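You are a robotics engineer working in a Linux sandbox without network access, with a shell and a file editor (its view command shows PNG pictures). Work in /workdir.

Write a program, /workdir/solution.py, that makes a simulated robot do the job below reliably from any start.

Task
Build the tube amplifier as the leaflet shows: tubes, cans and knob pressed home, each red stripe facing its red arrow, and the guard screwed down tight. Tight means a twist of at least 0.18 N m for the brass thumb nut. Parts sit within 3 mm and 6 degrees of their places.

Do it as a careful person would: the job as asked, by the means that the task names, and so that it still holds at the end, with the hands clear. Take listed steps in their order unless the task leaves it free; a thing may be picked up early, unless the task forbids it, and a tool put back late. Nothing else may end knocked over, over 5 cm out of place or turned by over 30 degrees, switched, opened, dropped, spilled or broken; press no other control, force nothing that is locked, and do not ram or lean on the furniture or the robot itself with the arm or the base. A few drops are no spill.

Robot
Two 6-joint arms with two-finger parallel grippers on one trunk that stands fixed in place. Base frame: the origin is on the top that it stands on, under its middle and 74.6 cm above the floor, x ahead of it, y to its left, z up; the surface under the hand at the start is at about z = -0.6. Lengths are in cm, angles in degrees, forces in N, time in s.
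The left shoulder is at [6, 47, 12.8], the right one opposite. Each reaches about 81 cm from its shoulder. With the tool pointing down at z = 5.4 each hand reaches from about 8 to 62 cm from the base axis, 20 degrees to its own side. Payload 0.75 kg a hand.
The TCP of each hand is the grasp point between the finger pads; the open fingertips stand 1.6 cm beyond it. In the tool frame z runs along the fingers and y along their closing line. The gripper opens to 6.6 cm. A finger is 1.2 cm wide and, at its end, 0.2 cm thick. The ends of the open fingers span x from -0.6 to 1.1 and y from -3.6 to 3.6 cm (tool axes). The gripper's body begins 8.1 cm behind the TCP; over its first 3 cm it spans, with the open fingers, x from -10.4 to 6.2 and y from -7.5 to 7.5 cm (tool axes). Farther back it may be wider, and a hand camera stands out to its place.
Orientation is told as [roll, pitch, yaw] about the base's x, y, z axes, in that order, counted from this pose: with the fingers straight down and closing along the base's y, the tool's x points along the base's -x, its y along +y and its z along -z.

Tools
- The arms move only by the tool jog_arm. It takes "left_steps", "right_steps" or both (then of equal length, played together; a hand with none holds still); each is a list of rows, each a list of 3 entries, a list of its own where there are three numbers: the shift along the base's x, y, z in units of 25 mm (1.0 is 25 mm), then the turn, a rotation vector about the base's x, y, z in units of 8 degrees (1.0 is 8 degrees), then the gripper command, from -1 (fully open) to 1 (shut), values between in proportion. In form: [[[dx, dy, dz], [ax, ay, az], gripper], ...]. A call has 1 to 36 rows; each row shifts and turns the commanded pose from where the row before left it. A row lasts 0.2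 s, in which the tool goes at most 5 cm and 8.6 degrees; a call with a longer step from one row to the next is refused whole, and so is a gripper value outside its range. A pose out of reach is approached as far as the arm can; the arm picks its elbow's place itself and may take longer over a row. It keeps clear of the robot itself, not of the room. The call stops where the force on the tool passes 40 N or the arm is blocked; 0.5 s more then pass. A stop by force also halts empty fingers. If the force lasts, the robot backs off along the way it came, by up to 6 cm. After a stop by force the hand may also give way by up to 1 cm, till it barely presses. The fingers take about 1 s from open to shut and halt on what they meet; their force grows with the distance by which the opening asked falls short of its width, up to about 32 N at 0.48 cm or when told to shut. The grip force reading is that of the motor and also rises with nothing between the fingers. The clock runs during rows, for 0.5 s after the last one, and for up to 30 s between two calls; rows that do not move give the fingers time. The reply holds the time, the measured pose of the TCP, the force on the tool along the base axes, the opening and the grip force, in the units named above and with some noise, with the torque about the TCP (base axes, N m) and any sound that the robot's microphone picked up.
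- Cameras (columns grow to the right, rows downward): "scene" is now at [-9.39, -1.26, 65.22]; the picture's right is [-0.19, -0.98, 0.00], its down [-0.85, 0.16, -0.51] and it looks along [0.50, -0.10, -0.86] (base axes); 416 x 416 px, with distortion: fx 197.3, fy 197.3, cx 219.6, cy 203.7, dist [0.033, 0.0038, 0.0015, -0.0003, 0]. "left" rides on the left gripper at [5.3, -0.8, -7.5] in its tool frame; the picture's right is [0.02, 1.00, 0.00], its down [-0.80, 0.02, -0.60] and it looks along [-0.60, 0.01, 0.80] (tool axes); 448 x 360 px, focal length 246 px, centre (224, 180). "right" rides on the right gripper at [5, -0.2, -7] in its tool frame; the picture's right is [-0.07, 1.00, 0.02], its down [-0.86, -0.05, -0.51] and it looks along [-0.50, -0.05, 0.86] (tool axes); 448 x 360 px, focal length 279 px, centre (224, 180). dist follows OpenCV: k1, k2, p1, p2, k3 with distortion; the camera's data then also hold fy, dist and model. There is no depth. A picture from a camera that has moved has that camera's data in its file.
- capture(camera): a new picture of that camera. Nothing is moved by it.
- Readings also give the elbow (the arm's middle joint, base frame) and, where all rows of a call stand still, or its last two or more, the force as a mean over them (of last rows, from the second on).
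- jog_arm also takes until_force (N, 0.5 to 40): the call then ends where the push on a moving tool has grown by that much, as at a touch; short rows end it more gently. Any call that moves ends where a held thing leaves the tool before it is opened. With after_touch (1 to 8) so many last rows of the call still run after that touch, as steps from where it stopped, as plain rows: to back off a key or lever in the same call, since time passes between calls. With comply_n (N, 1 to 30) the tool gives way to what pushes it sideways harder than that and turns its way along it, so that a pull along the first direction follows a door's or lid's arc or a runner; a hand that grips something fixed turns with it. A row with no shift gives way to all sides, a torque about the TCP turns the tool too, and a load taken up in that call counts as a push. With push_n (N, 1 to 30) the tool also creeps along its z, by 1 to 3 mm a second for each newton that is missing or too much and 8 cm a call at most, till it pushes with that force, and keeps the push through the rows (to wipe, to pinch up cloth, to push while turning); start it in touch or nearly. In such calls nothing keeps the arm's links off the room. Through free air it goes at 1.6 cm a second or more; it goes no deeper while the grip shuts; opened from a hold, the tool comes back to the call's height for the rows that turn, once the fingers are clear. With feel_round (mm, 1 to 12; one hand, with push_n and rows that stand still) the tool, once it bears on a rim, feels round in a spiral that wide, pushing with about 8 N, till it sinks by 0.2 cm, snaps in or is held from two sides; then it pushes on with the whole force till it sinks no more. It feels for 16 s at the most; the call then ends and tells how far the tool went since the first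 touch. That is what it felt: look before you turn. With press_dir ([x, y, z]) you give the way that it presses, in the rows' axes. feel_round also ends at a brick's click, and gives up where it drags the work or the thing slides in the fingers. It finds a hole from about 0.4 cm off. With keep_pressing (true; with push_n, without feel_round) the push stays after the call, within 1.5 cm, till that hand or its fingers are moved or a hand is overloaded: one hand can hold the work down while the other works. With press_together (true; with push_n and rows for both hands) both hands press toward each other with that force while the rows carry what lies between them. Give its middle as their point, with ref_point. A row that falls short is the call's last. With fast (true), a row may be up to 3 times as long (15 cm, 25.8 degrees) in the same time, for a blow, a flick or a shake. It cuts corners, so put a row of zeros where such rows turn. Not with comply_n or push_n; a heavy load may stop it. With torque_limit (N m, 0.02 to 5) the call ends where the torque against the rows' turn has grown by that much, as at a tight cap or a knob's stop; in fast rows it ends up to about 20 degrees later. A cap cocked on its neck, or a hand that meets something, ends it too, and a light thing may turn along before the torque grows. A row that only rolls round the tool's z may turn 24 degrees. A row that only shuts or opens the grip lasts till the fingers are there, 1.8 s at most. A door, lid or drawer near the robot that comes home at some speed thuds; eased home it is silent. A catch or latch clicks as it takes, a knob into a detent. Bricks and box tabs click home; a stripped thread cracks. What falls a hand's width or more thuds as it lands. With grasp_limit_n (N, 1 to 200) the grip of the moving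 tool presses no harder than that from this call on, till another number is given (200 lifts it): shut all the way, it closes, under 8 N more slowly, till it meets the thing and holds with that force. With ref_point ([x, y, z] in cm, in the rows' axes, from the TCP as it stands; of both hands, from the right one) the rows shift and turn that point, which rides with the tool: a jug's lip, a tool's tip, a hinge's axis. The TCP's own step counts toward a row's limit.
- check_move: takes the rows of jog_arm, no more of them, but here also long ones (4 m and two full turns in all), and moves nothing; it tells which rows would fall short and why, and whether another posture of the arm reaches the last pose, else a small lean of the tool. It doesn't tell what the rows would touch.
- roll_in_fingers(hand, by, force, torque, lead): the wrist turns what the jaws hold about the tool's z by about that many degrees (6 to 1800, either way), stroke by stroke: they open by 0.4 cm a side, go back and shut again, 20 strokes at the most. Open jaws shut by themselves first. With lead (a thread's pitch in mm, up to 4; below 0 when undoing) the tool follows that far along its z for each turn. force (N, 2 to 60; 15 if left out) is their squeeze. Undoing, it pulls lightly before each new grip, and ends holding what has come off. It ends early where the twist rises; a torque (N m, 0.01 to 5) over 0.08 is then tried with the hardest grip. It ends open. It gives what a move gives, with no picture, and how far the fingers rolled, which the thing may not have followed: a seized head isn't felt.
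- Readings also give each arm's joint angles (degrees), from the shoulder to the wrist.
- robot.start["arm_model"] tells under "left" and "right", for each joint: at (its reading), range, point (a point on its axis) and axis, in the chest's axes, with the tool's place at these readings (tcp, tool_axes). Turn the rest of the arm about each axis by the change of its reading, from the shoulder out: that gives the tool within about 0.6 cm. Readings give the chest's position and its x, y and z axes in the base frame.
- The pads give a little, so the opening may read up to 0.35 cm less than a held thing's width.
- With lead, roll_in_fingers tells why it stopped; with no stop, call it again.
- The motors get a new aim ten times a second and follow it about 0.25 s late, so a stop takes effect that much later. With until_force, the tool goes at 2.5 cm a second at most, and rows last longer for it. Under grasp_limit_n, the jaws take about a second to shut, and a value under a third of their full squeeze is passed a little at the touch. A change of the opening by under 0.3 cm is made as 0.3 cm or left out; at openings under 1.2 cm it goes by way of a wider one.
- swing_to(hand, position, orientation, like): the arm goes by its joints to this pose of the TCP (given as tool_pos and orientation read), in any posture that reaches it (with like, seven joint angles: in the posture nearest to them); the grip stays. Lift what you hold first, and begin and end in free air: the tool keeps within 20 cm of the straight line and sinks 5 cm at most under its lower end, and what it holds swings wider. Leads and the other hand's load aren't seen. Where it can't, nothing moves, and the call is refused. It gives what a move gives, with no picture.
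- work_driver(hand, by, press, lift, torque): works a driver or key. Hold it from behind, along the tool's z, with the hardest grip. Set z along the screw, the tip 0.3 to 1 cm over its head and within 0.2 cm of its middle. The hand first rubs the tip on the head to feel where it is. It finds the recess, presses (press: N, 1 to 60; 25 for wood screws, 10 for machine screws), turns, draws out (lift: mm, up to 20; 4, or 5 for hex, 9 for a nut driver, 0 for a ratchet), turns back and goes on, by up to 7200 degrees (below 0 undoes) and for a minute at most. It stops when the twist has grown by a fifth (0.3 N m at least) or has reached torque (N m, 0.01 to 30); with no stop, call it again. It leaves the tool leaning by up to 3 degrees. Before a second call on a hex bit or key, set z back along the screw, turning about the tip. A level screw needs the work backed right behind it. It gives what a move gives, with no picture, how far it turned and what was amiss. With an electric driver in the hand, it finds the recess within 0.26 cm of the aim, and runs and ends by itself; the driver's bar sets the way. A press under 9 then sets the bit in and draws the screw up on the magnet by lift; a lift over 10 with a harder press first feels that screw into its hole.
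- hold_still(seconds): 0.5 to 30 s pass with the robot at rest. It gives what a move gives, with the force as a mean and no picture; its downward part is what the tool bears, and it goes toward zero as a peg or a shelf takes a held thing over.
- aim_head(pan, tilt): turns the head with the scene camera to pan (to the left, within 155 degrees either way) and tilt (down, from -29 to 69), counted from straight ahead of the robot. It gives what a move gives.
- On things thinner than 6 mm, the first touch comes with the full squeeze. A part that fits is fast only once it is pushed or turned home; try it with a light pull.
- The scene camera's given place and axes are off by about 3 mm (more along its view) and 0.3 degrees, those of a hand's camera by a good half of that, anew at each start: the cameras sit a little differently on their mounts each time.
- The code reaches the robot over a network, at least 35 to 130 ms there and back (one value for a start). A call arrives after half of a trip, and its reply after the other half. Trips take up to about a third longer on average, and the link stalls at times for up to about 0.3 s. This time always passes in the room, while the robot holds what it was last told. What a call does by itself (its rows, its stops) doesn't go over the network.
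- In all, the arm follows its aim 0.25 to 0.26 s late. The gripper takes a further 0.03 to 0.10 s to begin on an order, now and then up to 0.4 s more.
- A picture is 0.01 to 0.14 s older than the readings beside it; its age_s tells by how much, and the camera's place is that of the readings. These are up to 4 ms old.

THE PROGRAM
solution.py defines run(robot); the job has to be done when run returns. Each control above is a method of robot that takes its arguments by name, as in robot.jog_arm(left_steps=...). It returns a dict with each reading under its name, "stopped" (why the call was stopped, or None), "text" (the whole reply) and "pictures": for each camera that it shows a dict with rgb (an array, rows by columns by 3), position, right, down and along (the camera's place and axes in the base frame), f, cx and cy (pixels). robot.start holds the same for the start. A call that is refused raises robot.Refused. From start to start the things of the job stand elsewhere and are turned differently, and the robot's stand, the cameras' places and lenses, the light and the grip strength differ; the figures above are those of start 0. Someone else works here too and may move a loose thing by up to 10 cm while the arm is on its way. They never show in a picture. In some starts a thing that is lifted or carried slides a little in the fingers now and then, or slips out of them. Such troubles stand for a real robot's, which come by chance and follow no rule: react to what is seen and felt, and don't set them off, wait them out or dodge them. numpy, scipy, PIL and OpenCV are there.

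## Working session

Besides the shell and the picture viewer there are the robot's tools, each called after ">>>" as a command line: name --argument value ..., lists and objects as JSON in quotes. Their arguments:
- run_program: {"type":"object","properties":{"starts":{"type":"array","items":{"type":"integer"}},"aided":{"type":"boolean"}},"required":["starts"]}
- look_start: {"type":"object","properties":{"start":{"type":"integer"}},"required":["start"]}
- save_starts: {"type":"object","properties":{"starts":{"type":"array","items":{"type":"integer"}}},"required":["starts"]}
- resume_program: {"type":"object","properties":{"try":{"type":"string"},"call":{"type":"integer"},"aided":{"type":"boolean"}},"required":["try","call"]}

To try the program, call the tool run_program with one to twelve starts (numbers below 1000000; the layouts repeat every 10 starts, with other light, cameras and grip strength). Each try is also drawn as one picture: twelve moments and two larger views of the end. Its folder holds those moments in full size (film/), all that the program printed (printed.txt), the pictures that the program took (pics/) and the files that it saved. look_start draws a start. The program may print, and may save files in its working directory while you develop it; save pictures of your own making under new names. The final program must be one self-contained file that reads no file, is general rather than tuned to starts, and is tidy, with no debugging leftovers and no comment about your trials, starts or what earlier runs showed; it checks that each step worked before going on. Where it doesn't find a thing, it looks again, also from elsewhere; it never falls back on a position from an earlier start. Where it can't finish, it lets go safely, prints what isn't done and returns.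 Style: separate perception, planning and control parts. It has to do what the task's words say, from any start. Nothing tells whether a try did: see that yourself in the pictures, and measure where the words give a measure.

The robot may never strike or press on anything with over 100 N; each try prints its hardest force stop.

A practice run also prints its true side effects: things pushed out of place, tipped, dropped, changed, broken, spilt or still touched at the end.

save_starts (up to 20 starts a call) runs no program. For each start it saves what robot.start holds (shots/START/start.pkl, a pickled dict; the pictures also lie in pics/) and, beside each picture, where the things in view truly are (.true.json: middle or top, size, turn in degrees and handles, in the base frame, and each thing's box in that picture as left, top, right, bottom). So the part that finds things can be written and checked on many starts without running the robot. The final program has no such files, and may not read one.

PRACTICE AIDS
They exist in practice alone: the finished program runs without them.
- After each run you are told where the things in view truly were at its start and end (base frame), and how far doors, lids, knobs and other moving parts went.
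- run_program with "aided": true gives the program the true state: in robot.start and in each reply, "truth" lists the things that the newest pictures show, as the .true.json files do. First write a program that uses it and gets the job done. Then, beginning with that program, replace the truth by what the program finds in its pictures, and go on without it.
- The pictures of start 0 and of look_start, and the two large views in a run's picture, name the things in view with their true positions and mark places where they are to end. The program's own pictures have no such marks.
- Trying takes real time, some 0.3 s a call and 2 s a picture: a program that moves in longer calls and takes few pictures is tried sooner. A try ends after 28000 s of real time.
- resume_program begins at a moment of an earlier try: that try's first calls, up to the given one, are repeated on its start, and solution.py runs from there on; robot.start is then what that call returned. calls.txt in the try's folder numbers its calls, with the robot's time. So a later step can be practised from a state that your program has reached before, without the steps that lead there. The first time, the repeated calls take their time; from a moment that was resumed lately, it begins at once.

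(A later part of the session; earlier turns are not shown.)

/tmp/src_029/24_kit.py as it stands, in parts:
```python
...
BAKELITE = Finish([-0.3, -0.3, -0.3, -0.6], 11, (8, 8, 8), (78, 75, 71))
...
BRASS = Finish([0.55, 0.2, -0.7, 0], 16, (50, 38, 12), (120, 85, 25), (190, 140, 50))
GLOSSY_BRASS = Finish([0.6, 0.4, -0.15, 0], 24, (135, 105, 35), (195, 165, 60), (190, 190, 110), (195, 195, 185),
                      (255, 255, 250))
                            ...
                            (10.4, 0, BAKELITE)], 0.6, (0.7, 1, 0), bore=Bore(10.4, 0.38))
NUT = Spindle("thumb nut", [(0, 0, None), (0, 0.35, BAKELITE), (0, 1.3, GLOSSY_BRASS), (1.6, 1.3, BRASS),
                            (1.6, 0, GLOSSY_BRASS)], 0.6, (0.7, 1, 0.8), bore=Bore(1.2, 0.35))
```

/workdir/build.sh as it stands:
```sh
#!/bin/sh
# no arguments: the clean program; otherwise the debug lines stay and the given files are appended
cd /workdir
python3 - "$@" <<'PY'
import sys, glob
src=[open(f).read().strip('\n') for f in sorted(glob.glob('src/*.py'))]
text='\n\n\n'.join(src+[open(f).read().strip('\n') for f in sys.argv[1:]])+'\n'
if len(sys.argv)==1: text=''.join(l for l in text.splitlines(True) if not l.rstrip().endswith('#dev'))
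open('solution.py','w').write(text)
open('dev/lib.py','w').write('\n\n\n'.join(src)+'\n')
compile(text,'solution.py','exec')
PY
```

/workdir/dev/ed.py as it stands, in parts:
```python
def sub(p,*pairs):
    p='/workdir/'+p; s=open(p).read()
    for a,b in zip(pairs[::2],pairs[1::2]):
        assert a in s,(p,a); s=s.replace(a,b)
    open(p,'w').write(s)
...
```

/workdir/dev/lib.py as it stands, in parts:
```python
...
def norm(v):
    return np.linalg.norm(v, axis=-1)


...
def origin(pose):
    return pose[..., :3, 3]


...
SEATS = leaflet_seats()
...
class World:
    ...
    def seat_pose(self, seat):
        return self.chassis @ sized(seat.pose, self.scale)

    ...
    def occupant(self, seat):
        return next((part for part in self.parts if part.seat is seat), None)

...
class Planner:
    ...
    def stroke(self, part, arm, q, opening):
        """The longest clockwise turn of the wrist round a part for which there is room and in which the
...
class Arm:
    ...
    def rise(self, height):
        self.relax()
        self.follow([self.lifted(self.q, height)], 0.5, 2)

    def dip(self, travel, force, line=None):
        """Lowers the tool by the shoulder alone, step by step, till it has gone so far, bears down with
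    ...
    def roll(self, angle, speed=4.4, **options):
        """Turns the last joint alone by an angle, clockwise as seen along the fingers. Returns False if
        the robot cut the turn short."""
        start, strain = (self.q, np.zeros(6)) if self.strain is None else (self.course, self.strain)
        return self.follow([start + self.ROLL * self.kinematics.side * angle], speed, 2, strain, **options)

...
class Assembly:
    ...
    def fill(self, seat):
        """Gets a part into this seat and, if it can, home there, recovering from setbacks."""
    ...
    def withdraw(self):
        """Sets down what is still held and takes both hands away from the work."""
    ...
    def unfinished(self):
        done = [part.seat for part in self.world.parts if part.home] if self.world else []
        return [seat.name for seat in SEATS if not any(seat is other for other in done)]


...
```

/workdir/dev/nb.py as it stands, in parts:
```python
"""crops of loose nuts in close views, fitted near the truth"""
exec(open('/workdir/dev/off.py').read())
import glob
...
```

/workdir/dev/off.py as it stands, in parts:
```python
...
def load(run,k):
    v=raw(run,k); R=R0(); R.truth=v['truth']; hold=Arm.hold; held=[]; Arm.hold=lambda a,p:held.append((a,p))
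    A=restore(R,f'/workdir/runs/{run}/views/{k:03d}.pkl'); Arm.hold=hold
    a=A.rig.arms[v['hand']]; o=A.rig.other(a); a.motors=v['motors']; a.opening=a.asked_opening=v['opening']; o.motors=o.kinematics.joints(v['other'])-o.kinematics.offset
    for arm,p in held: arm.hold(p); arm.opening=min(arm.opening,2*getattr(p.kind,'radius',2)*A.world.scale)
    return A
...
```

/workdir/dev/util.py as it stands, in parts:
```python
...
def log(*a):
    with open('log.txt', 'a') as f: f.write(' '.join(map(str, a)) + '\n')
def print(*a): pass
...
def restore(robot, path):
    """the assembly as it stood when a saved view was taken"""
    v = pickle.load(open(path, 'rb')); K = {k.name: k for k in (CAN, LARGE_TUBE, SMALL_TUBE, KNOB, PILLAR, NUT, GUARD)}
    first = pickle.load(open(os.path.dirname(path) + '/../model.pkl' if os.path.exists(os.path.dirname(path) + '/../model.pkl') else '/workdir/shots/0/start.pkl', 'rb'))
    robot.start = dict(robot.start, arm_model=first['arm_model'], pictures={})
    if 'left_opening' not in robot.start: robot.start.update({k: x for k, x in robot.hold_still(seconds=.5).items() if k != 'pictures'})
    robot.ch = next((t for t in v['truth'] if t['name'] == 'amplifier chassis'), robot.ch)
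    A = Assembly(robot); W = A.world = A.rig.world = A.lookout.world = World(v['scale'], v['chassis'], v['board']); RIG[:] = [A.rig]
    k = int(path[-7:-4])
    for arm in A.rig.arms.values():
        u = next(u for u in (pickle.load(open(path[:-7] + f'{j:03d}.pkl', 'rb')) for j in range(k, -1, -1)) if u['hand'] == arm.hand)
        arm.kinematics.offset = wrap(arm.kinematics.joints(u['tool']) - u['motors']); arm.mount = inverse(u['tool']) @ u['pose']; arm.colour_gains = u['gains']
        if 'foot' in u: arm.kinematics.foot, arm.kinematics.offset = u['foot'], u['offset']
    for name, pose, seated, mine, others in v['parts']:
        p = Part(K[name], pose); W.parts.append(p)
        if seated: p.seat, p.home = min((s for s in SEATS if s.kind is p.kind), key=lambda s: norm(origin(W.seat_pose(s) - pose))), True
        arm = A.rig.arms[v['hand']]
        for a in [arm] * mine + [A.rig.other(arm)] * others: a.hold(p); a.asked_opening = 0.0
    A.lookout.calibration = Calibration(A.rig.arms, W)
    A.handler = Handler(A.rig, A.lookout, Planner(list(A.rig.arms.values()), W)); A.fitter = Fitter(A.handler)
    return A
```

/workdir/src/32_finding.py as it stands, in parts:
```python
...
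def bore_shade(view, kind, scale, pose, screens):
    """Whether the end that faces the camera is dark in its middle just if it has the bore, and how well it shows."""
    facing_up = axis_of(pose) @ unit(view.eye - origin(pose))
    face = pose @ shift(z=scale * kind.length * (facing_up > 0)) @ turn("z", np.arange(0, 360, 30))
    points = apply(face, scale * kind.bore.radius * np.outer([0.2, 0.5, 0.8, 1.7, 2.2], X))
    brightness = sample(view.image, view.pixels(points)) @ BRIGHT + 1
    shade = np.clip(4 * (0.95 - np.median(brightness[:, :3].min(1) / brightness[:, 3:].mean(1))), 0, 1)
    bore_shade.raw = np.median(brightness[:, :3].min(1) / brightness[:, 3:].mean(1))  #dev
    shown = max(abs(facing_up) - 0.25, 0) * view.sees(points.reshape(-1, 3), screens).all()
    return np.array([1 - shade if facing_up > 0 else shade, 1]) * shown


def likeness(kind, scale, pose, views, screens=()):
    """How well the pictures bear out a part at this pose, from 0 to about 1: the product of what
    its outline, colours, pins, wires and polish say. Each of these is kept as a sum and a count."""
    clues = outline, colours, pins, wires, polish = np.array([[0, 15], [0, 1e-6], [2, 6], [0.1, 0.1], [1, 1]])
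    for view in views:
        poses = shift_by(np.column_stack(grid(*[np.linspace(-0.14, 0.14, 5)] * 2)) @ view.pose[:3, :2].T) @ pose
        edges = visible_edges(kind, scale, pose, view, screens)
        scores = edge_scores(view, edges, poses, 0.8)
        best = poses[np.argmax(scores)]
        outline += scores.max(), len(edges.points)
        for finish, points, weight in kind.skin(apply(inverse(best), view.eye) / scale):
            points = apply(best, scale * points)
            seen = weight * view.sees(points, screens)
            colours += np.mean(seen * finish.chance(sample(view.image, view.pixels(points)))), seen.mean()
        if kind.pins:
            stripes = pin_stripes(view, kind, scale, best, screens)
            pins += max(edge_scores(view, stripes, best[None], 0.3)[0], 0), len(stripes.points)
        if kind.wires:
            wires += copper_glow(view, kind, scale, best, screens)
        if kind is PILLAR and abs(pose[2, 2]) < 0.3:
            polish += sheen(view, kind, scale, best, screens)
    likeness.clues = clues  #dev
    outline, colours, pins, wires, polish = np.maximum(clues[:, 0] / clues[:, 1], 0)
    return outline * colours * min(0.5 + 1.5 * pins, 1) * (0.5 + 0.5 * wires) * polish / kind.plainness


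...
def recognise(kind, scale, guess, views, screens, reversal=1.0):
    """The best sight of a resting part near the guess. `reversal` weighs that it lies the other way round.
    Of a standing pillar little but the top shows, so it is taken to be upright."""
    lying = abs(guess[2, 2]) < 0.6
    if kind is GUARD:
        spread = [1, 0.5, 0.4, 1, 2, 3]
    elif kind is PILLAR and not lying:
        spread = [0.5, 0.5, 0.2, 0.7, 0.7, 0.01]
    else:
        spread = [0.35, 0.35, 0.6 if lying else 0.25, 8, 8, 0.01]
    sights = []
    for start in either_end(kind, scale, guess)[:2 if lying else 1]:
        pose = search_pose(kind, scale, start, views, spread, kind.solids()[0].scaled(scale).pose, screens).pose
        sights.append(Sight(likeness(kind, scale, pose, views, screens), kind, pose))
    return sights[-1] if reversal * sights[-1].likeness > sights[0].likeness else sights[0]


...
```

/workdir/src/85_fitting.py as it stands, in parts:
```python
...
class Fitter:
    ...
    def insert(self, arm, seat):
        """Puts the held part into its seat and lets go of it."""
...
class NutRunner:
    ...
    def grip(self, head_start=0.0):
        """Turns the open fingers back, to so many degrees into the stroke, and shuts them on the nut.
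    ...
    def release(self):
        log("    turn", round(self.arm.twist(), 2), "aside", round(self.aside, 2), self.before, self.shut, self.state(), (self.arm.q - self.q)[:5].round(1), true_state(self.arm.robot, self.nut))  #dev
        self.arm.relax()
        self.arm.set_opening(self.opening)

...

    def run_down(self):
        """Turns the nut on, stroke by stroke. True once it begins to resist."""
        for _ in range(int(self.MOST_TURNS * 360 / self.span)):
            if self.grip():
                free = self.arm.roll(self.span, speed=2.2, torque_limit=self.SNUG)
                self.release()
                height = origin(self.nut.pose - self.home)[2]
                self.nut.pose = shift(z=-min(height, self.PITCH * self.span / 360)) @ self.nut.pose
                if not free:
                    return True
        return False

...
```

```bash
cd /workdir && cat src/52_grasps.py
```

```text
# ======================================================================================
# Planning: how a part gets from where it lies to its seat
# ======================================================================================

def grip_pose(point, lean, reach):
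    """The tool in a part's frame, closing along y. It leans from above toward -x, and the
    fingertips reach so far beyond the point."""
    return shift_by(point) @ turn("y", 180 - lean) @ shift(-FINGER_MIDDLE, 0, reach - FINGER[0, 0])


def reach_within(depth, lean):
    """How far fingers that lean may reach if no corner of them is to go deeper than this."""
    return (depth - 0.6 * abs(np.sin(np.radians(lean)))) / np.cos(np.radians(lean))


def grip_styles(kind, scale):
    """Ways to hold a part, apart from its symmetries: tool pose, width, how insecure the hold is,
    and how ill it suits the seating."""
    leans = np.array([-36, -26, -17, -9, 0, 9, 17, 26, 36])
    if kind is GUARD:
        return [(grip_pose([x, 0, 0.25], lean, reach), 2 * scale * GUARD.HALF_WIDTH, cost + (x / 7) ** 2,
                 (lean / 30) ** 2 + (x / 5) ** 2)
                for x in (-8, -4, 0, 4, 8) for lean in leans
                for reach, cost in ((1.0, 0.0), (reach_within(0.2, lean), 1.5 + abs(lean) / 6))]
    styles = []
    if kind.pins:
        top = max(z1 for z0, _, z1, _, _ in kind.bands() if z1 - z0 > 2)
        styles += [(top - 0.9, lean, 1.0, 0.0, (lean / 18) ** 2) for lean in leans]
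        heights = [1.0, top - 0.9]
    elif kind is PILLAR:
        styles += [(9.5, lean, 1.0, 0.0, 1.0) for lean in leans]
        styles += [(height, side * lean, 1.1, 0.0, height / 9) for height in (3.5, 6.5)
                   for side in (-1, 1) for lean in (45, 60, 75)]
        heights = [7.5]
    else:
        middle = kind.length / 2
        styles += [(middle, end + lean, reach_within(scale * middle - 0.35, lean), abs(lean) / 60,
                    np.inf if end else (lean / 18) ** 2) for end in (0, 180) for lean in leans]
        heights = [middle]
    for height, side in itertools.product(heights, (-90, 90)):
        depth = scale * kind.radius_at(height) - 0.3
        styles += [(height, side + lean, reach_within(depth, lean), 0.2 + abs(lean) / 60, np.inf)
                   for lean in (-32, -16, 0, 16, 32)]
        styles += [(height, side, 1.1, 0.0, np.inf), (height, side, 0.3, 1.2, np.inf)]
    return [(grip_pose(scale * height * Z, lean, reach), 2 * scale * kind.radius_at(height), cost, seating)
            for height, lean, reach, cost, seating in styles]


def shortfall(gaps, least, ample):
    """The cost of gaps: none where they are ample, boundless below the least."""
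    return np.where(gaps < least, np.inf, np.clip((ample - gaps) / (ample - least), 0, 1) ** 2)


class Grips:
    """All the ways to hold one kind of part. Arrays have a row for each symmetry and a column
    for each style."""

    def __init__(self, kind, scale):
        body = [solid.scaled(scale) for solid in kind.solids()]
        styles = [style for style in grip_styles(kind, scale) if clearance(carry(style[0], PALM_BALLS), body) > 0.3]
        poses, self.widths, self.costs, self.seating = map(np.array, zip(*styles))
        self.symmetries = sized(kind.symmetries(), scale)
        self.poses = self.symmetries[:, None] @ poses
        self.hand = hand_balls(self.widths.max() + 1.0)
        self.passing = np.array([self.passing_costs(pose).min(0) for pose in poses])

    def passing_costs(self, given):
        """What it costs the other hand to take over with each grip from the given one."""
        giver = carry(given, self.hand)
        gaps = []
        for poses in self.poses:
            taker = carry(poses, self.hand)
            apart = cdist(taker[..., :3].reshape(-1, 3), giver[:, :3]) - giver[:, 3]
            gaps.append((apart.min(1).reshape(len(poses), -1) - taker[..., 3]).min(1))
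        crowding = shortfall(angle_between(axis_of(self.poses), axis_of(given)), 55, 90)
        return 2.0 + self.costs + crowding + 2 * shortfall(np.array(gaps), 0.25, 1.0)


Pick = namedtuple("Pick", "cost part arm grip opening")
Handover = namedtuple("Handover", "cost grip meeting")
Placing = namedtuple("Placing", "cost pose")
Turning = namedtuple("Turning", "cost arm way opening")


def cheapest(options):
    return min(options, key=lambda option: option.cost, default=Placing(np.inf, None))


class Planner:
    """Chooses arms and grips by what they cost on the way to a seat."""

    BACK_OFF = shift(z=-5.5)
    SETTING_DOWN = 2.0
    # the hand's gap and the joints' slack at a seat; the usual ones allow for a grip that turns out otherwise
    USUAL_MARGINS, LEAST_MARGINS = (0.1, 4.0), (-0.15, -1.0)
    # how much wider than a part the fingers come down, how far to its side, and the risk of that
    APPROACHES = ((2.0, 0.0, 0.0), (1.0, 0.0, 0.5), (0.5, 0.0, 1.5), (1.0, 0.5, 2.0), (1.0, -0.5, 2.0),
                  (0.6, 0.65, 3.0), (0.6, -0.65, 3.0))

    def __init__(self, arms, world):
        self.arms, self.world = arms, world
        self.known_grips = {}
        spins = twist(np.pad(Rotation.random(500, 0).as_rotvec(degrees=True), ((0, 0), (3, 0))))
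        self.midair = (shift(*grid([20, 27, 34], [-14, 0, 14], [9, 13, 18, 26]))[:, None] @ spins).reshape(-1, 4, 4)

    def grips(self, kind):
        if kind not in self.known_grips:
            self.known_grips[kind] = Grips(kind, self.world.scale)
        return self.known_grips[kind]

    def way_costs(self, arm, stations, opening, solids, least, ample, slack=1.5):
        """What it costs the arm to pass through tool poses (first axis), by gaps and by joint limits."""
        q = arm.kinematics.joints(np.array(stations))
        costs = (shortfall(arm.kinematics.slack(q).min(0), slack, 14)
                 + shortfall(-np.nan_to_num(np.ptp(q, axis=0)[..., 3]), -70, -25))
        usable = np.isfinite(costs)
        gaps = Space(arm.kinematics, solids, opening).gaps(q[:, usable], ample).min(0)
        costs[usable] += shortfall(gaps, least, ample) + 0.15 * effort(q[0, usable] - PARKED)
        return costs

    def seating_costs(self, arm, part, seat, grips, gap, slack):
        """What it costs the arm to seat the part when it holds it with each of these grips."""
        tools = self.world.seat_pose(seat) @ grips
        stations = [shift(z=lift) @ tools for lift in np.linspace(0, seat.entry + 1.5, 3)] + [tools @ shift(z=-3)]
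        opening = self.grips(part.kind).widths.max() + 0.8
        return 2 * self.way_costs(arm, stations, opening, self.world.obstacles(part), gap, 0.7, slack)

    def prospects(self, part, seat):
        """For each arm and grip, the least cost from holding the part so to having it seated."""
        grips = self.grips(part.kind)
        for margins in (self.USUAL_MARGINS, self.LEAST_MARGINS):
            costs = {arm: grips.seating + self.seating_costs(arm, part, seat, grips.poses, *margins) for arm in self.arms}
            if np.isfinite(list(costs.values())).any():
                break
        for arm in () if part.kind.keyed and part.oriented else self.arms:
            costs[arm][:] = costs[arm].min(0)
        for giver, taker in [self.arms, self.arms[::-1]] * 2:
            ahead = costs[taker].min(0)
            costs[giver] = np.minimum(costs[giver], (grips.passing + ahead).min(1))
            if part.kind.squat:
                from_above = np.where(np.isfinite(grips.seating), 0, np.inf)
                costs[giver] = np.minimum(costs[giver], from_above + self.SETTING_DOWN + (ahead + grips.costs).min())
        return costs

    def picks(self, part, prospects):
        """Ways to take hold of a part where it rests, the best one first."""
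        grips, world = self.grips(part.kind), self.world
        yielding = [other for other in world.parts if other is not part and other.yields]
        firm, soft = world.obstacles(part, *yielding), [solid for other in yielding for solid in world.shape_of(other)]
        picks = []
        for (room, aside, risk), arm in itertools.product(self.APPROACHES, self.arms):
            if cheapest(picks).cost < risk + min(costs.min() for costs in prospects.values()):
                break
            opening, holds = grips.widths.max() + room, grips.poses @ shift(y=aside)
            tools = part.pose @ holds
            stations = np.array([tools, tools @ shift(z=-1.5), tools @ self.BACK_OFF, shift(z=3) @ tools])
            tipping = 4 * np.maximum(np.abs(tools[..., 2, 1]) - 0.13, 0)
            cramped = (1.8 - clearance(carry(tools, hand_balls(opening)), KEPT_CLEAR, 1.8)) ** 2
            costs = self.way_costs(arm, stations, opening, firm, -0.12, 0.4)
            costs += prospects[arm] + grips.costs + tipping + 1.5 * cramped + risk
            for index in map(tuple, np.argwhere(costs < costs.min() + 6)):
                balls = carry(stations[:2, *index], hand_balls(opening))
                shut = carry(tools[index], finger_balls(grips.widths.max()))
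                brushing = 0.5 - clearance(balls, soft, 0.5).min()
                scraping = 0.15 - min(clearance(balls, firm, 0.15).min(), clearance(shut, firm, 0.15))
                picks.append(Pick(costs[index] + 4 * brushing + 15 * scraping, part, arm, holds[index], opening))
        return sorted(picks, key=lambda pick: pick.cost)

    def seatings(self, arm, seat):
        """The poses in its seat into which the arm can bring what it holds, however it is turned there."""
        part, grips = arm.load, self.grips(arm.load.kind)
        misfits = untwist((inverse(grips.poses) @ arm.grip).reshape(-1, 4, 4)) / [1, 1, 1, 12, 12, 12]
        style = np.argmin(norm(misfits)) % len(grips.costs)
        costs = grips.seating[style] + self.seating_costs(arm, part, seat, grips.symmetries @ arm.grip, *self.LEAST_MARGINS)
        return [Placing(*entry) for entry in zip(costs, self.world.seat_pose(seat) @ grips.symmetries)]

    def seating(self, arm, seat):
        """The best pose in its seat for what the arm holds. The first one has the stripe at the arrow."""
        return cheapest(self.seatings(arm, seat)[:1 if arm.load.oriented else None])

    def pressing(self, part):
        """The best arm and pose for pressing on a part in its seat. A tube's dome is taken between the
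        fingertips; on a flat top their lowest corners bear, on a line through its middle."""
        domed = bool(part.kind.wires)
        top, opening = self.world.scale * (part.kind.length - 0.15 * domed) * Z, 0.8 if domed else 1.3
        holds = np.concatenate([turn("z", np.arange(0, 360, 15)) @ grip_pose(top, lean, 0)
                                @ shift(-0.1 - (0 if domed else 0.5 * np.sign(lean))) for lean in range(-30, 31, 5)])
        stations = [self.world.seat_pose(part.seat) @ holds @ shift(z=-back) for back in (0, 1.5, 3.5)]
        options = []
        for arm in self.arms:
            outward = unit((origin(part.pose) - arm.kinematics.shoulder) * [1, 1, 0])
            costs = (2 * self.way_costs(arm, stations, opening, self.world.obstacles(part), 0.1, 0.7)
                     + (angle_between(axis_of(stations[0]), -Z) / 18) ** 2 + 0.4 * (stations[0][:, :3, 1] @ outward) ** 2)
            options.append(Pick(costs.min(), part, arm, holds[np.argmin(costs)], opening))
        return cheapest(options)

    def roomier_side(self, arm, tool, offset):
        """The offset or its opposite: the one by which the hand has more room to be moved aside."""
        q = arm.kinematics.joints(shift_by([offset, -offset]) @ tool)
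        gaps = Space(arm.kinematics, self.world.obstacles(arm.load), arm.opening).gaps(np.nan_to_num(q), 1.0)
        return (offset, -offset)[np.argmax(np.minimum(gaps, arm.kinematics.slack(q) / 5))]

    def stroke(self, part, arm, q, opening):
        """The longest clockwise turn of the wrist round a part for which there is room and in which the
        pads stay nearly upright: its joint angles on the way."""
        way = np.tile(q, (65, 1))
        way[:, 5] = arm.kinematics.offset[5] + arm.kinematics.side * np.linspace(-160, 160, len(way))
        tools = arm.kinematics.tool(way)
        skew = np.abs(angle_between(tools[:, :3, 1], Z) - 90)
        free = Space(arm.kinematics, self.world.obstacles(part), opening).gaps(way, 0.3) > 0.1
        free &= (skew < max(5, 0.45 * skew.max())) & (np.arange(len(way)) < 60)
        runs = np.split(np.arange(len(way)), np.flatnonzero(~free))
        return way[max((run[free[run]] for run in runs), key=len)[-55:]]

    def turning(self, part):
        """The arm and grip, as upright as can be, with which the wrist turns a part in its seat."""
        opening, top = self.grips(part.kind).widths.max() + 0.9, self.world.scale * part.kind.length
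        places = shift(*grid([0, -0.2, 0.2], [0, -0.2, 0.2], [0, 0.8])) @ self.world.seat_pose(part.seat)
        for lean in np.arange(0, 25, 1.5):
            depth = 1.0 - 0.012 * lean
            holds = (shift(z=top - depth / 2) @ turn("z", np.arange(0, 360, 15)) @ turn("y", 180 - lean)
                     @ shift(z=depth / 2 - FINGER[0, 0]))
            options = []
            for arm in self.arms:
                q = arm.kinematics.joints(places[:, None] @ holds)
                slack = arm.kinematics.slack(q * (1 - Arm.ROLL)).min(0)
                way = self.stroke(part, arm, q[0, np.argmax(slack)], opening) if slack.max() > -0.3 else []
                if len(way) > 8:
                    options.append(Turning(-slack.max(), arm, way, opening))
            if options:
                return cheapest(options)
        raise Setback(f"no hand can turn the {part.kind.name}")

    def resting_places(self, arm):
        """Poses on free, level ground at which the arm can leave what it holds, the best one first."""
        part, world = arm.load, self.world
        symmetries = self.grips(part.kind).symmetries
        attitudes = np.concatenate([sized(poses[0], world.scale) @ symmetries for _, poses in part.kind.attitudes()])
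        attitude = attitudes[np.argmin(axis_of(attitudes @ arm.grip)[:, 2])]
        body = landmarks(part.kind, world.scale, attitude)
        if part.kind is GUARD:
            attitude = shift(z=-body[:, 2].min()) @ attitude
        spots = free_spots(world, (29, 0), (12, 44), [part], 2.0)
        poses = shift_by(spots)[:, None] @ turn("z", np.arange(0, 360, 30)) @ attitude
        rim = apply(poses @ inverse(attitude), body + unit(body - body[0]))
        level = np.abs(world.ground(rim) - spots[:, None, None, 2]).max(-1) < 0.1
        poses = poses[level]
        room = clearance(carry(poses, world.balls_of(part)), STAND + world.fixtures()[2:] + world.shapes(part), 4.0)
        stations = [poses @ arm.grip, poses @ arm.grip @ self.BACK_OFF]
        costs = (3 * shortfall(room, 0.5, 4.0)
                 + self.way_costs(arm, stations, arm.opening + 1.2, world.obstacles(part), -0.9, 0.3)
                 + np.max([norm(origin(poses) - other.kinematics.shoulder) for other in self.arms], 0) / 8)
        return [Placing(costs[k], poses[k]) for k in np.argsort(costs)[:np.isfinite(costs).sum()]]

    def setting_down(self, arm, prospects):
        """The best place to leave the held part for a new grip, by what it costs from there on."""
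        part, held_at, options = arm.load, arm.load.pose, []
        for place in self.resting_places(arm):
            if len(options) < 3 and all(norm(origin(place.pose - other.pose)) > 5 for other in options):
                part.pose = place.pose
                options.append(Placing(self.SETTING_DOWN + cheapest(self.picks(part, prospects)).cost, place.pose))
        part.pose = held_at
        return cheapest(options)

    def meeting(self, giver, taker, grip):
        """The cheapest pose of the part, low over the open table, at which both hands can hold it."""
        part = giver.load
        poses = self.midair @ shift_by(-origin(grip))
        costs = origin(poses @ grip)[:, 2] / 12
        holds = ((giver, giver.grip), (taker, grip))
        for arm, hold in holds:
            q = arm.kinematics.joints(poses @ hold)
            costs += shortfall(arm.kinematics.slack(q), 6, 25) + 0.4 * effort(np.nan_to_num(q - PARKED))
        order = np.argsort(costs)[:min(np.isfinite(costs).sum(), 700)]
        poses, costs = poses[order], costs[order]
        solids = self.world.obstacles(part)
        for arm, hold in holds:
            costs += self.way_costs(arm, [poses @ hold, poses @ hold @ self.BACK_OFF], 5.0, solids, 1.7, 3.0)
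        return cheapest(map(Placing, costs + self.holding_costs(giver, poses), poses))

    def holding_costs(self, arm, poses):
        """How ill poses suit the held part, by its room and by what its hand's camera has behind it."""
        part, world = arm.load, self.world
        middles = apply(poses, landmarks(part.kind, world.scale, np.eye(4))[0])
        return (shortfall(clearance(carry(poses, world.balls_of(part)), world.obstacles(part)), 2.0, 3.0)
                + 0.7 * world.clutter(middles, unit(origin(poses @ arm.grip @ arm.mount) - middles)))

    def showing(self, arm, sides, shunned):
        """The best pose, away from the shunned places, in which to show the held part to the other hand's
        camera. One of the sides, given in the tool's frame, is to face upward before a plain backdrop."""
        part, world = arm.load, self.world
        poses = self.midair @ shift_by(-landmarks(part.kind, world.scale, np.eye(4))[0])
        q = arm.kinematics.joints(poses @ arm.grip)
        watcher = next(other for other in self.arms if other is not arm)
        options = []
        for side in sides:
            ways = (poses @ arm.grip)[:, :3, :3] @ side
            usable = (ways[:, 2] > 0.5) & (arm.kinematics.slack(q) > 5)
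            middles, ways, shown = origin(self.midair[usable]), ways[usable], poses[usable]
            costs = (self.way_costs(arm, [shown @ arm.grip], arm.opening, world.obstacles(part), 1.7, 3.0)
                     + self.holding_costs(arm, shown) + 1.5 * world.clutter(middles, ways) + middles[:, 2] / 12
                     + 0.3 * effort(q[usable] - arm.q) - 0.5 * dot(ways, unit(watcher.kinematics.shoulder - middles)))
            costs += sum(3 * np.exp(-(norm(middles - place) / 10) ** 2) for place in shunned)
            options += map(Placing, costs, shown)
        return cheapest(options)

    def handover(self, giver, taker, ahead):
        """The best way to pass the part on, by what each of the taker's grips costs from there on."""
        grips = self.grips(giver.load.kind)
        costs = (grips.passing_costs(giver.grip) + ahead).ravel()
        options = []
        for index in np.argsort(costs)[:min(np.isfinite(costs).sum(), 40)]:
            grip = grips.poses.reshape(-1, 4, 4)[index]
            extra, meeting = self.meeting(giver, taker, grip)
            if np.isfinite(extra):
                options.append(Handover(costs[index] + 0.3 * extra, grip, meeting))
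            if len(options) == 5:
                break
        return cheapest(options)


class HoleSearch:
    """Where to feel for a hole next, counted from where it is thought to be."""

    def __init__(self):
        self.spots = np.column_stack(grid(np.linspace(-0.5, 0.5, 21), np.linspace(-0.5, 0.5, 21), [0.0]))
        self.chances = (1 + (norm(self.spots) / 0.22) ** 2) ** -2
        self.hits = np.exp(-(cdist(self.spots, self.spots) / 0.14) ** 2)

    def next_offset(self):
        return shift_by(self.spots[np.argmax(self.hits @ self.chances)])

    def rule_out(self, touch):
        self.chances *= 1 - 0.9 * np.exp(-(norm((self.spots - touch)[:, :2]) / 0.16) ** 2)
```

```bash
cd /workdir && cat > /tmp/e2.py <<'E'
import sys; sys.path.insert(0,'/workdir/dev')
from ed import *
sub('src/32_finding.py','''    shade = np.clip(4 * (0.95 - np.median(brightness[:, :3].min(1) / brightness[:, 3:].mean(1))), 0, 1)
    bore_shade.raw = np.median(brightness[:, :3].min(1) / brightness[:, 3:].mean(1))  #dev
''','''    shade = np.clip(5 * (0.9 - np.median(brightness[:, :3].min(1) / brightness[:, 3:].mean(1))), 0, 1)
''','''    its outline, colours, pins, wires and polish say. Each of these is kept as a sum and a count."""
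    clues = outline, colours, pins, wires, polish = np.array([[0, 15], [0, 1e-6], [2, 6], [0.1, 0.1], [1, 1]])
''','''    its outline, colours, pins, wires, polish and bore say. Each of these is kept as a sum and a count."""
    clues = np.array([[0, 15], [0, 1e-6], [2, 6], [0.1, 0.1], [1, 1], [0.2, 0.2]])
    outline, colours, pins, wires, polish, bore = clues
''','''    likeness.clues = clues  #dev
    outline, colours, pins, wires, polish = np.maximum(clues[:, 0] / clues[:, 1], 0)
    return outline * colours * min(0.5 + 1.5 * pins, 1) * (0.5 + 0.5 * wires) * polish / kind.plainness
''','''        if kind is NUT:
            bore += bore_shade(view, kind, scale, best, screens)
    likeness.clues = clues  #dev
    outline, colours, pins, wires, polish, bore = np.maximum(clues[:, 0] / clues[:, 1], 0)
    return outline * colours * min(0.5 + 1.5 * pins, 1) * (0.5 + 0.5 * wires) * polish * bore / kind.plainness
''','[:2 if lying else 1]','[:2 if lying or kind is NUT else 1]')
sub('src/24_kit.py','(0, 0.35, BAKELITE), (0, 1.3, GLOSSY_BRASS)','(0, 0.35, BRASS), (0, 1.3, GLOSSY_BRASS)')
sub('src/85_fitting.py','''    def run_down(self):
        """Turns the nut on, stroke by stroke. True once it begins to resist."""
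        for _ in range(int(self.MOST_TURNS * 360 / self.span)):
            if self.grip():
                free = self.arm.roll(self.span, speed=2.2, torque_limit=self.SNUG)
                self.release()
                height = origin(self.nut.pose - self.home)[2]
''','''    def stroke(self, steps):
        """Turns the held nut in so many steps; False if it resists. Till its thread has caught, it may ride
        up the rod, and is then put back down."""
        arm, level = self.arm, origin(self.arm.pose)[2]
        for _ in range(steps):
            free = arm.roll(self.span / steps, speed=2.2, torque_limit=self.SNUG)
            if origin(arm.pose)[2] > level + 0.15:
                arm.dip(origin(arm.pose)[2] - level + 0.1, Fitter.TOUCH)
            if not free:
                return False
        return True

    def run_down(self):
        """Turns the nut on, stroke by stroke. True once it begins to resist."""
        for turned in np.arange(0, self.MOST_TURNS * 360, self.span):
            if self.grip():
                free = self.stroke(int(self.span / 30) + 1 if turned < 400 else 1)
                self.release()
                height = origin(self.nut.pose - self.home)[2]
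''')
E
python3 /tmp/e2.py; cat dev/e13.py; sed -n '1236,1262p' runs/033_start85/calls.txt | cut -c1-120; python3 - <<'E'
import pickle
for k in range(156,168):
    v=pickle.load(open(f'/workdir/runs/033_start85/views/{k:03d}.pkl','rb')); print(k,v['call'],v['hand'],v['tag'],[(p[0],p[2]) for p in v['parts'] if 'nut' in p[0]])
E
grep -n "== thumb\|screw \|thud" runs/030_start77/log.txt | cut -c1-150
```

```text
_run = run
@guarded
def run(robot):
    _run(robot); W = RIG[0].world
    log('END', robot.n, robot.clock, [s.name for s in SEATS if not (W.occupant(s) and W.occupant(s).home)])
1236 2126.8 s jog_arm
1237 2128.0 s hold_still
1238 2128.0 s capture
1239 2129.5 s jog_arm
1240 2130.8 s jog_arm
1241 2132.2 s jog_arm
1242 2133.6 s jog_arm
1243 2135.0 s jog_arm
1244 2136.4 s jog_arm
1245 2137.7 s jog_arm
1246 2139.1 s jog_arm
1247 2141.7 s jog_arm
1248 2141.8 s check_move
1249 2146.3 s jog_arm
1250 2146.5 s check_move
1251 2150.1 s jog_arm
1252 2150.1 s capture
1253 2150.3 s check_move
1254 2153.8 s jog_arm
1255 2154.0 s check_move
1256 2157.9 s jog_arm
1257 2158.0 s capture
1258 2158.2 s check_move
1259 2163.4 s jog_arm
1260 2163.4 s capture
1261 2163.7 s check_move
1262 2166.1 s jog_arm
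156 1187 left thumb nut by V1 [('thumb nut', False), ('thumb nut', False)]
157 1191 left thumb nut by V1 [('thumb nut', False), ('thumb nut', False)]
158 1220 left thumb nut by V1 [('thumb nut', False), ('thumb nut', True)]
159 1225 left thumb nut by V1 [('thumb nut', False), ('thumb nut', True)]
160 1238 left thumb nut by V1 [('thumb nut', False), ('thumb nut', True)]
161 1252 right thumb nut by V1 [('thumb nut', False), ('thumb nut', True)]
162 1257 left thumb nut by V1 [('thumb nut', False), ('thumb nut', True)]
163 1260 left thumb nut by V1 [('thumb nut', False), ('thumb nut', True)]
164 1263 left thumb nut by V1 [('thumb nut', False)]
165 1266 left thumb nut by V1 [('thumb nut', False)]
166 1269 left thumb nut by V1 [('thumb nut', False)]
167 1272 left thumb nut by V1 [('thumb nut', False), ('thumb nut', False)]
301:== thumb nut by V1 1016 1811.8 115
320:  screw left 270.0 0 [ 42.  15.  80.   0.  85. 132.]
349:== thumb nut by V4 1220 2239.4 134
368:  screw right 270.0 3 [  54.   45.   31.   -1.  101. -134.]
372:   # 1291 jog_arm 2359.8 heard: thud
395:  screw right 270.0 3 [  54.   45.   31.   -1.  101. -134.]
```

```bash
cd /workdir && python3 - <<'E'
import pickle,glob
for f in sorted(glob.glob('/workdir/runs/030_start77/views/*.pkl'))[170:190]:
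    v=pickle.load(open(f,'rb')); print(f[-7:-4],v['call'],v['clock'],v['hand'],v['tag'],[(p[2]) for p in v['parts'] if 'nut' in p[0]])
E
cat > dev/e20.py <<'E'
CASES = [('033_start85', 158), ('033_start85', 160), ('030_start77', 180)]
@guarded
def run(robot):
    clock = robot.hold_still(seconds=.5)['clock']
    paths = [f'/workdir/runs/{r}/views/{k:03d}.pkl' for r, k in CASES]
    path = min(paths, key=lambda p: abs(pickle.load(open(p, 'rb'))['clock'] - clock)); log(path)
    A = restore(robot, path); W = A.world
    first = max(k for k, s in enumerate(SEATS) if W.occupant(s))
    W.occupant(SEATS[first]).home = False
    for arm in A.rig.arms.values():
        if norm(origin(arm.pose - W.seat_pose(SEATS[first]))) < 3: arm.rise(3.0)
    A.fill(SEATS[first]); A.withdraw()
    log('END', robot.n, robot.clock, A.unfinished())
E
./build.sh dev/util.py dev/e20.py
```

```text
170 1123 2039.7 left thumb nut by V1 [True, False]
171 1134 2071.8 left thumb nut by V1 [True, False]
172 1146 2105.3 left thumb nut by V1 [True, False]
173 1156 2136.0 left thumb nut by V1 [True, False]
174 1168 2164.9 left thumb nut by V1 [True, False]
175 1191 2198.3 left thumb nut by V1 [True, False]
176 1214 2232.6 left thumb nut by V1 [True, False]
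177 1217 2234.8 left thumb nut by V1 [True, False]
178 1220 2239.4 left thumb nut by V1 [True, False]
179 1223 2241.7 left thumb nut by V4 [True, False]
180 1228 2251.5 right thumb nut by V4 [True, False]
181 1231 2255.7 right thumb nut by V4 [True, False]
182 1235 2260.2 right thumb nut by V4 [True, False]
183 1241 2268.4 right thumb nut by V4 [True, False]
184 1244 2273.0 right thumb nut by V4 [True, False]
185 1275 2321.9 right thumb nut by V4 [True, True]
186 1280 2331.9 right thumb nut by V4 [True, True]
187 1296 2371.0 right thumb nut by V4 [True, True]
188 1307 2392.2 left thumb nut by V4 [True, True]
189 1312 2400.0 right thumb nut by V4 [True, True]
```

>>> resume_program --try "033_start85" --call 1247 --aided true

```text
start 85: the program ran to its end; ended at 2209 s after 45 calls; force stops 0; side effects: none; picture: runs/034_start85/film.png
truly, at the start (base frame, cm): amplifier chassis middle [40.8, -8.7, 8.7], turned -86.0 degrees; guard pillar middle [46.5, -27.9, 5.4], turned -93.0 degrees; guard pillar middle [45.2, -37.8, 5.4], turned -92.0 degrees; tube guard middle [26.3, -33.8, 1.9], turned 90.0 degrees; large vacuum tube middle [43.8, 29.1, 1.8], turned -81.0 degrees; large vacuum tube middle [48.2, 13.2, 1.8], turned 85.0 degrees; small vacuum tube middle [19.0, 6.4, 0.8], turned -86.0 degrees; small vacuum tube middle [17.0, -9.4, 0.3], turned -76.0 degrees; capacitor can middle [42.9, 21.7, 1.5], turned 48.0 degrees; capacitor can middle [24.9, -9.3, 1.5], turned -101.0 degrees; brass thumb nut middle [17.9, -15.1, 0.1], turned -152.0 degrees; brass thumb nut middle [35.1, -40.6, 1.1], turned 2.0 degrees; volume knob middle [18.3, 3.1, 0.2], turned -13.0 degrees; amplifier project board middle [37.5, -7.8, 0.8], turned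 -90.0 degrees; duster middle [31.1, -63.7, 0.8], its own corners [[25.3, -61.6, 0.5], [25.9, -69.7, -0.7], [39.2, -57.2, -0.7], [34.0, -49.9, -0.5]], 32% lying open; amplifier leaflet middle [66.5, 11.6, 13.3], turned -89.0 degrees
truly, at the end (base frame, cm): amplifier chassis middle [40.9, -8.7, 8.7], turned -86.0 degrees; guard pillar middle [41.1, -19.4, 10.4], turned -88.0 degrees; guard pillar middle [39.7, 2.0, 10.4], turned 168.0 degrees; tube guard middle [40.5, -8.7, 15.8], turned 94.0 degrees; large vacuum tube middle [40.2, -6.0, 9.7], turned -86.0 degrees; large vacuum tube middle [40.6, -11.5, 9.7], turned -86.0 degrees; small vacuum tube middle [40.9, -15.9, 8.5], turned 20.0 degrees; small vacuum tube middle [39.9, -1.6, 8.5], turned 2.0 degrees; capacitor can middle [45.5, 0.1, 8.2], turned -23.0 degrees; capacitor can middle [46.6, -16.8, 8.2], turned 172.0 degrees; brass thumb nut middle [42.8, 6.7, 1.1], turned 148.0 degrees; brass thumb nut middle [35.1, -40.6, 1.1], turned 2.0 degrees; volume knob middle [35.0, -9.1, 6.4], turned -40.0 degrees; amplifier project board middle [37.5, -7.8, 0.8], turned -90.0 degrees; amplifier leaflet middle [66.5, 11.6, 13.3], turned -89.0 degrees; duster middle [31.1, -63.7, 0.8], its own corners [[25.3, -61.6, 0.5], [25.9, -69.7, -0.7], [39.2, -57.2, -0.7], [34.0, -49.9, -0.5]], 32% lying open
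```

```bash
cd /workdir; cut -c1-220 runs/034_start85/log.txt
```

```text
/workdir/runs/033_start85/views/160.pkl
== thumb nut by V1 3 2142.8 0
    chassis [ 0.07 -0.02 -0.02  0.02 -0.01  0.05] 0.88 85 C[40.9, -8.7] -86.0 W[41.2 -8.3  5.2] -85.8
  screw left 105.0 6 [53. 43. 32.  0. 99. 49.]
    nut [0.02 0.01 0.  ] 0.05 38 [0.14 0.01 0.47]
    nut [ 0.1  -0.06  0.  ] 0.13 31 [ 0.21 -0.06  0.48]
SETBACK 23 2 the fingers did not shut on the thumb nut by V1 ['secure', 'screw_down', 'screw_down', 'run_down', 'grip']
    chassis [ 0.08  0.01 -0.    0.02  0.01 -0.  ] 0.85 82 C[40.9, -8.7] -86.0 W[41.2 -8.3  5.2] -85.8
  confirm 0.0 [-0.12  0.16 -0.17] 3
Traceback (most recent call last):
  File "solution.py", line 3169, in run
    try: f(Spy(robot))
         ~^^^^^^^^^^^^
  File "solution.py", line 3207, in run
    A.fill(SEATS[first]); A.withdraw()
    ~~~~~~^^^^^^^^^^^^^^
  File "solution.py", line 3041, in fill
    self.trace(doubtful, seat)
    ~~~~~~~~~~^^^^^^^^^^^^^^^^
  File "solution.py", line 3066, in trace
    self.lookout.search_near(part)
    ~~~~~~~~~~~~~~~~~~~~~~~~^^^^^^
  File "solution.py", line 2375, in search_near
    log("  search", [(round(float(p.l), 2), origin(p.pose).round(1).tolist()) for p in world.loose(part.kind)])  #dev
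                                  ^^^
AttributeError: 'Part' object has no attribute 'l'

rss 221 cpu 6
```

```bash
cd /workdir && sed -i 's/p = Part(K\[name\], pose); W.parts.append(p)/p = Part(K[name], pose); p.l = 0; W.parts.append(p)/' dev/util.py && ./build.sh dev/util.py dev/e20.py
```

```text
(no output)
```

>>> resume_program --try "033_start85" --call 1247 --aided true

```text
start 85: the program ran to its end; ended at 2898 s after 415 calls; force stops 0; side effects: none; picture: runs/035_start85/film.png
truly, at the start (base frame, cm): amplifier chassis middle [40.8, -8.7, 8.7], turned -86.0 degrees; guard pillar middle [46.5, -27.9, 5.4], turned -93.0 degrees; guard pillar middle [45.2, -37.8, 5.4], turned -92.0 degrees; tube guard middle [26.3, -33.8, 1.9], turned 90.0 degrees; large vacuum tube middle [43.8, 29.1, 1.8], turned -81.0 degrees; large vacuum tube middle [48.2, 13.2, 1.8], turned 85.0 degrees; small vacuum tube middle [19.0, 6.4, 0.8], turned -86.0 degrees; small vacuum tube middle [17.0, -9.4, 0.3], turned -76.0 degrees; capacitor can middle [42.9, 21.7, 1.5], turned 48.0 degrees; capacitor can middle [24.9, -9.3, 1.5], turned -101.0 degrees; brass thumb nut middle [17.9, -15.1, 0.1], turned -152.0 degrees; brass thumb nut middle [35.1, -40.6, 1.1], turned 2.0 degrees; volume knob middle [18.3, 3.1, 0.2], turned -13.0 degrees; amplifier project board middle [37.5, -7.8, 0.8], turned -90.0 degrees; duster middle [31.1, -63.7, 0.8], its own corners [[25.3, -61.6, 0.5], [25.9, -69.7, -0.7], [39.2, -57.2, -0.7], [34.0, -49.9, -0.5]], 32% lying open; amplifier leaflet middle [66.5, 11.6, 13.3], turned -89.0 degrees
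truly, at the end (base frame, cm): amplifier chassis middle [40.6, -8.3, 8.7], turned -85.0 degrees; guard pillar middle [41.1, -18.9, 10.4], turned -87.0 degrees; guard pillar middle [39.2, 2.4, 10.4], turned 169.0 degrees; tube guard middle [40.1, -8.2, 15.8], turned 95.0 degrees; large vacuum tube middle [39.9, -5.5, 9.7], turned -84.0 degrees; large vacuum tube middle [40.4, -11.1, 9.7], turned -85.0 degrees; small vacuum tube middle [40.8, -15.4, 8.5], turned 22.0 degrees; small vacuum tube middle [39.4, -1.2, 8.5], turned 3.0 degrees; capacitor can middle [45.0, 0.6, 8.2], turned -21.0 degrees; capacitor can middle [46.5, -16.2, 8.2], turned 173.0 degrees; brass thumb nut middle [42.8, 6.8, 1.1], turned 148.0 degrees; brass thumb nut middle [39.1, 2.4, 16.8], turned 85.0 degrees; volume knob middle [34.7, -8.8, 6.4], turned -39.0 degrees; purple band t-shirt middle [32.6, 51.8, 3.6], its own corners (two of the hem, then the upper outer ends) [[19.6, 51.9, -0.3], [33.4, 54.2, -0.6], [22.3, 39.6, -0.6], [24.8, 58.3, -0.6]], the middle of its top edge [45.5, 48.8, -0.2], 13% lying open; duster middle [31.1, -63.7, 0.8], its own corners [[25.3, -61.6, 0.5], [25.9, -69.7, -0.7], [39.2, -57.2, -0.7], [34.0, -49.9, -0.5]], 32% lying open
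```

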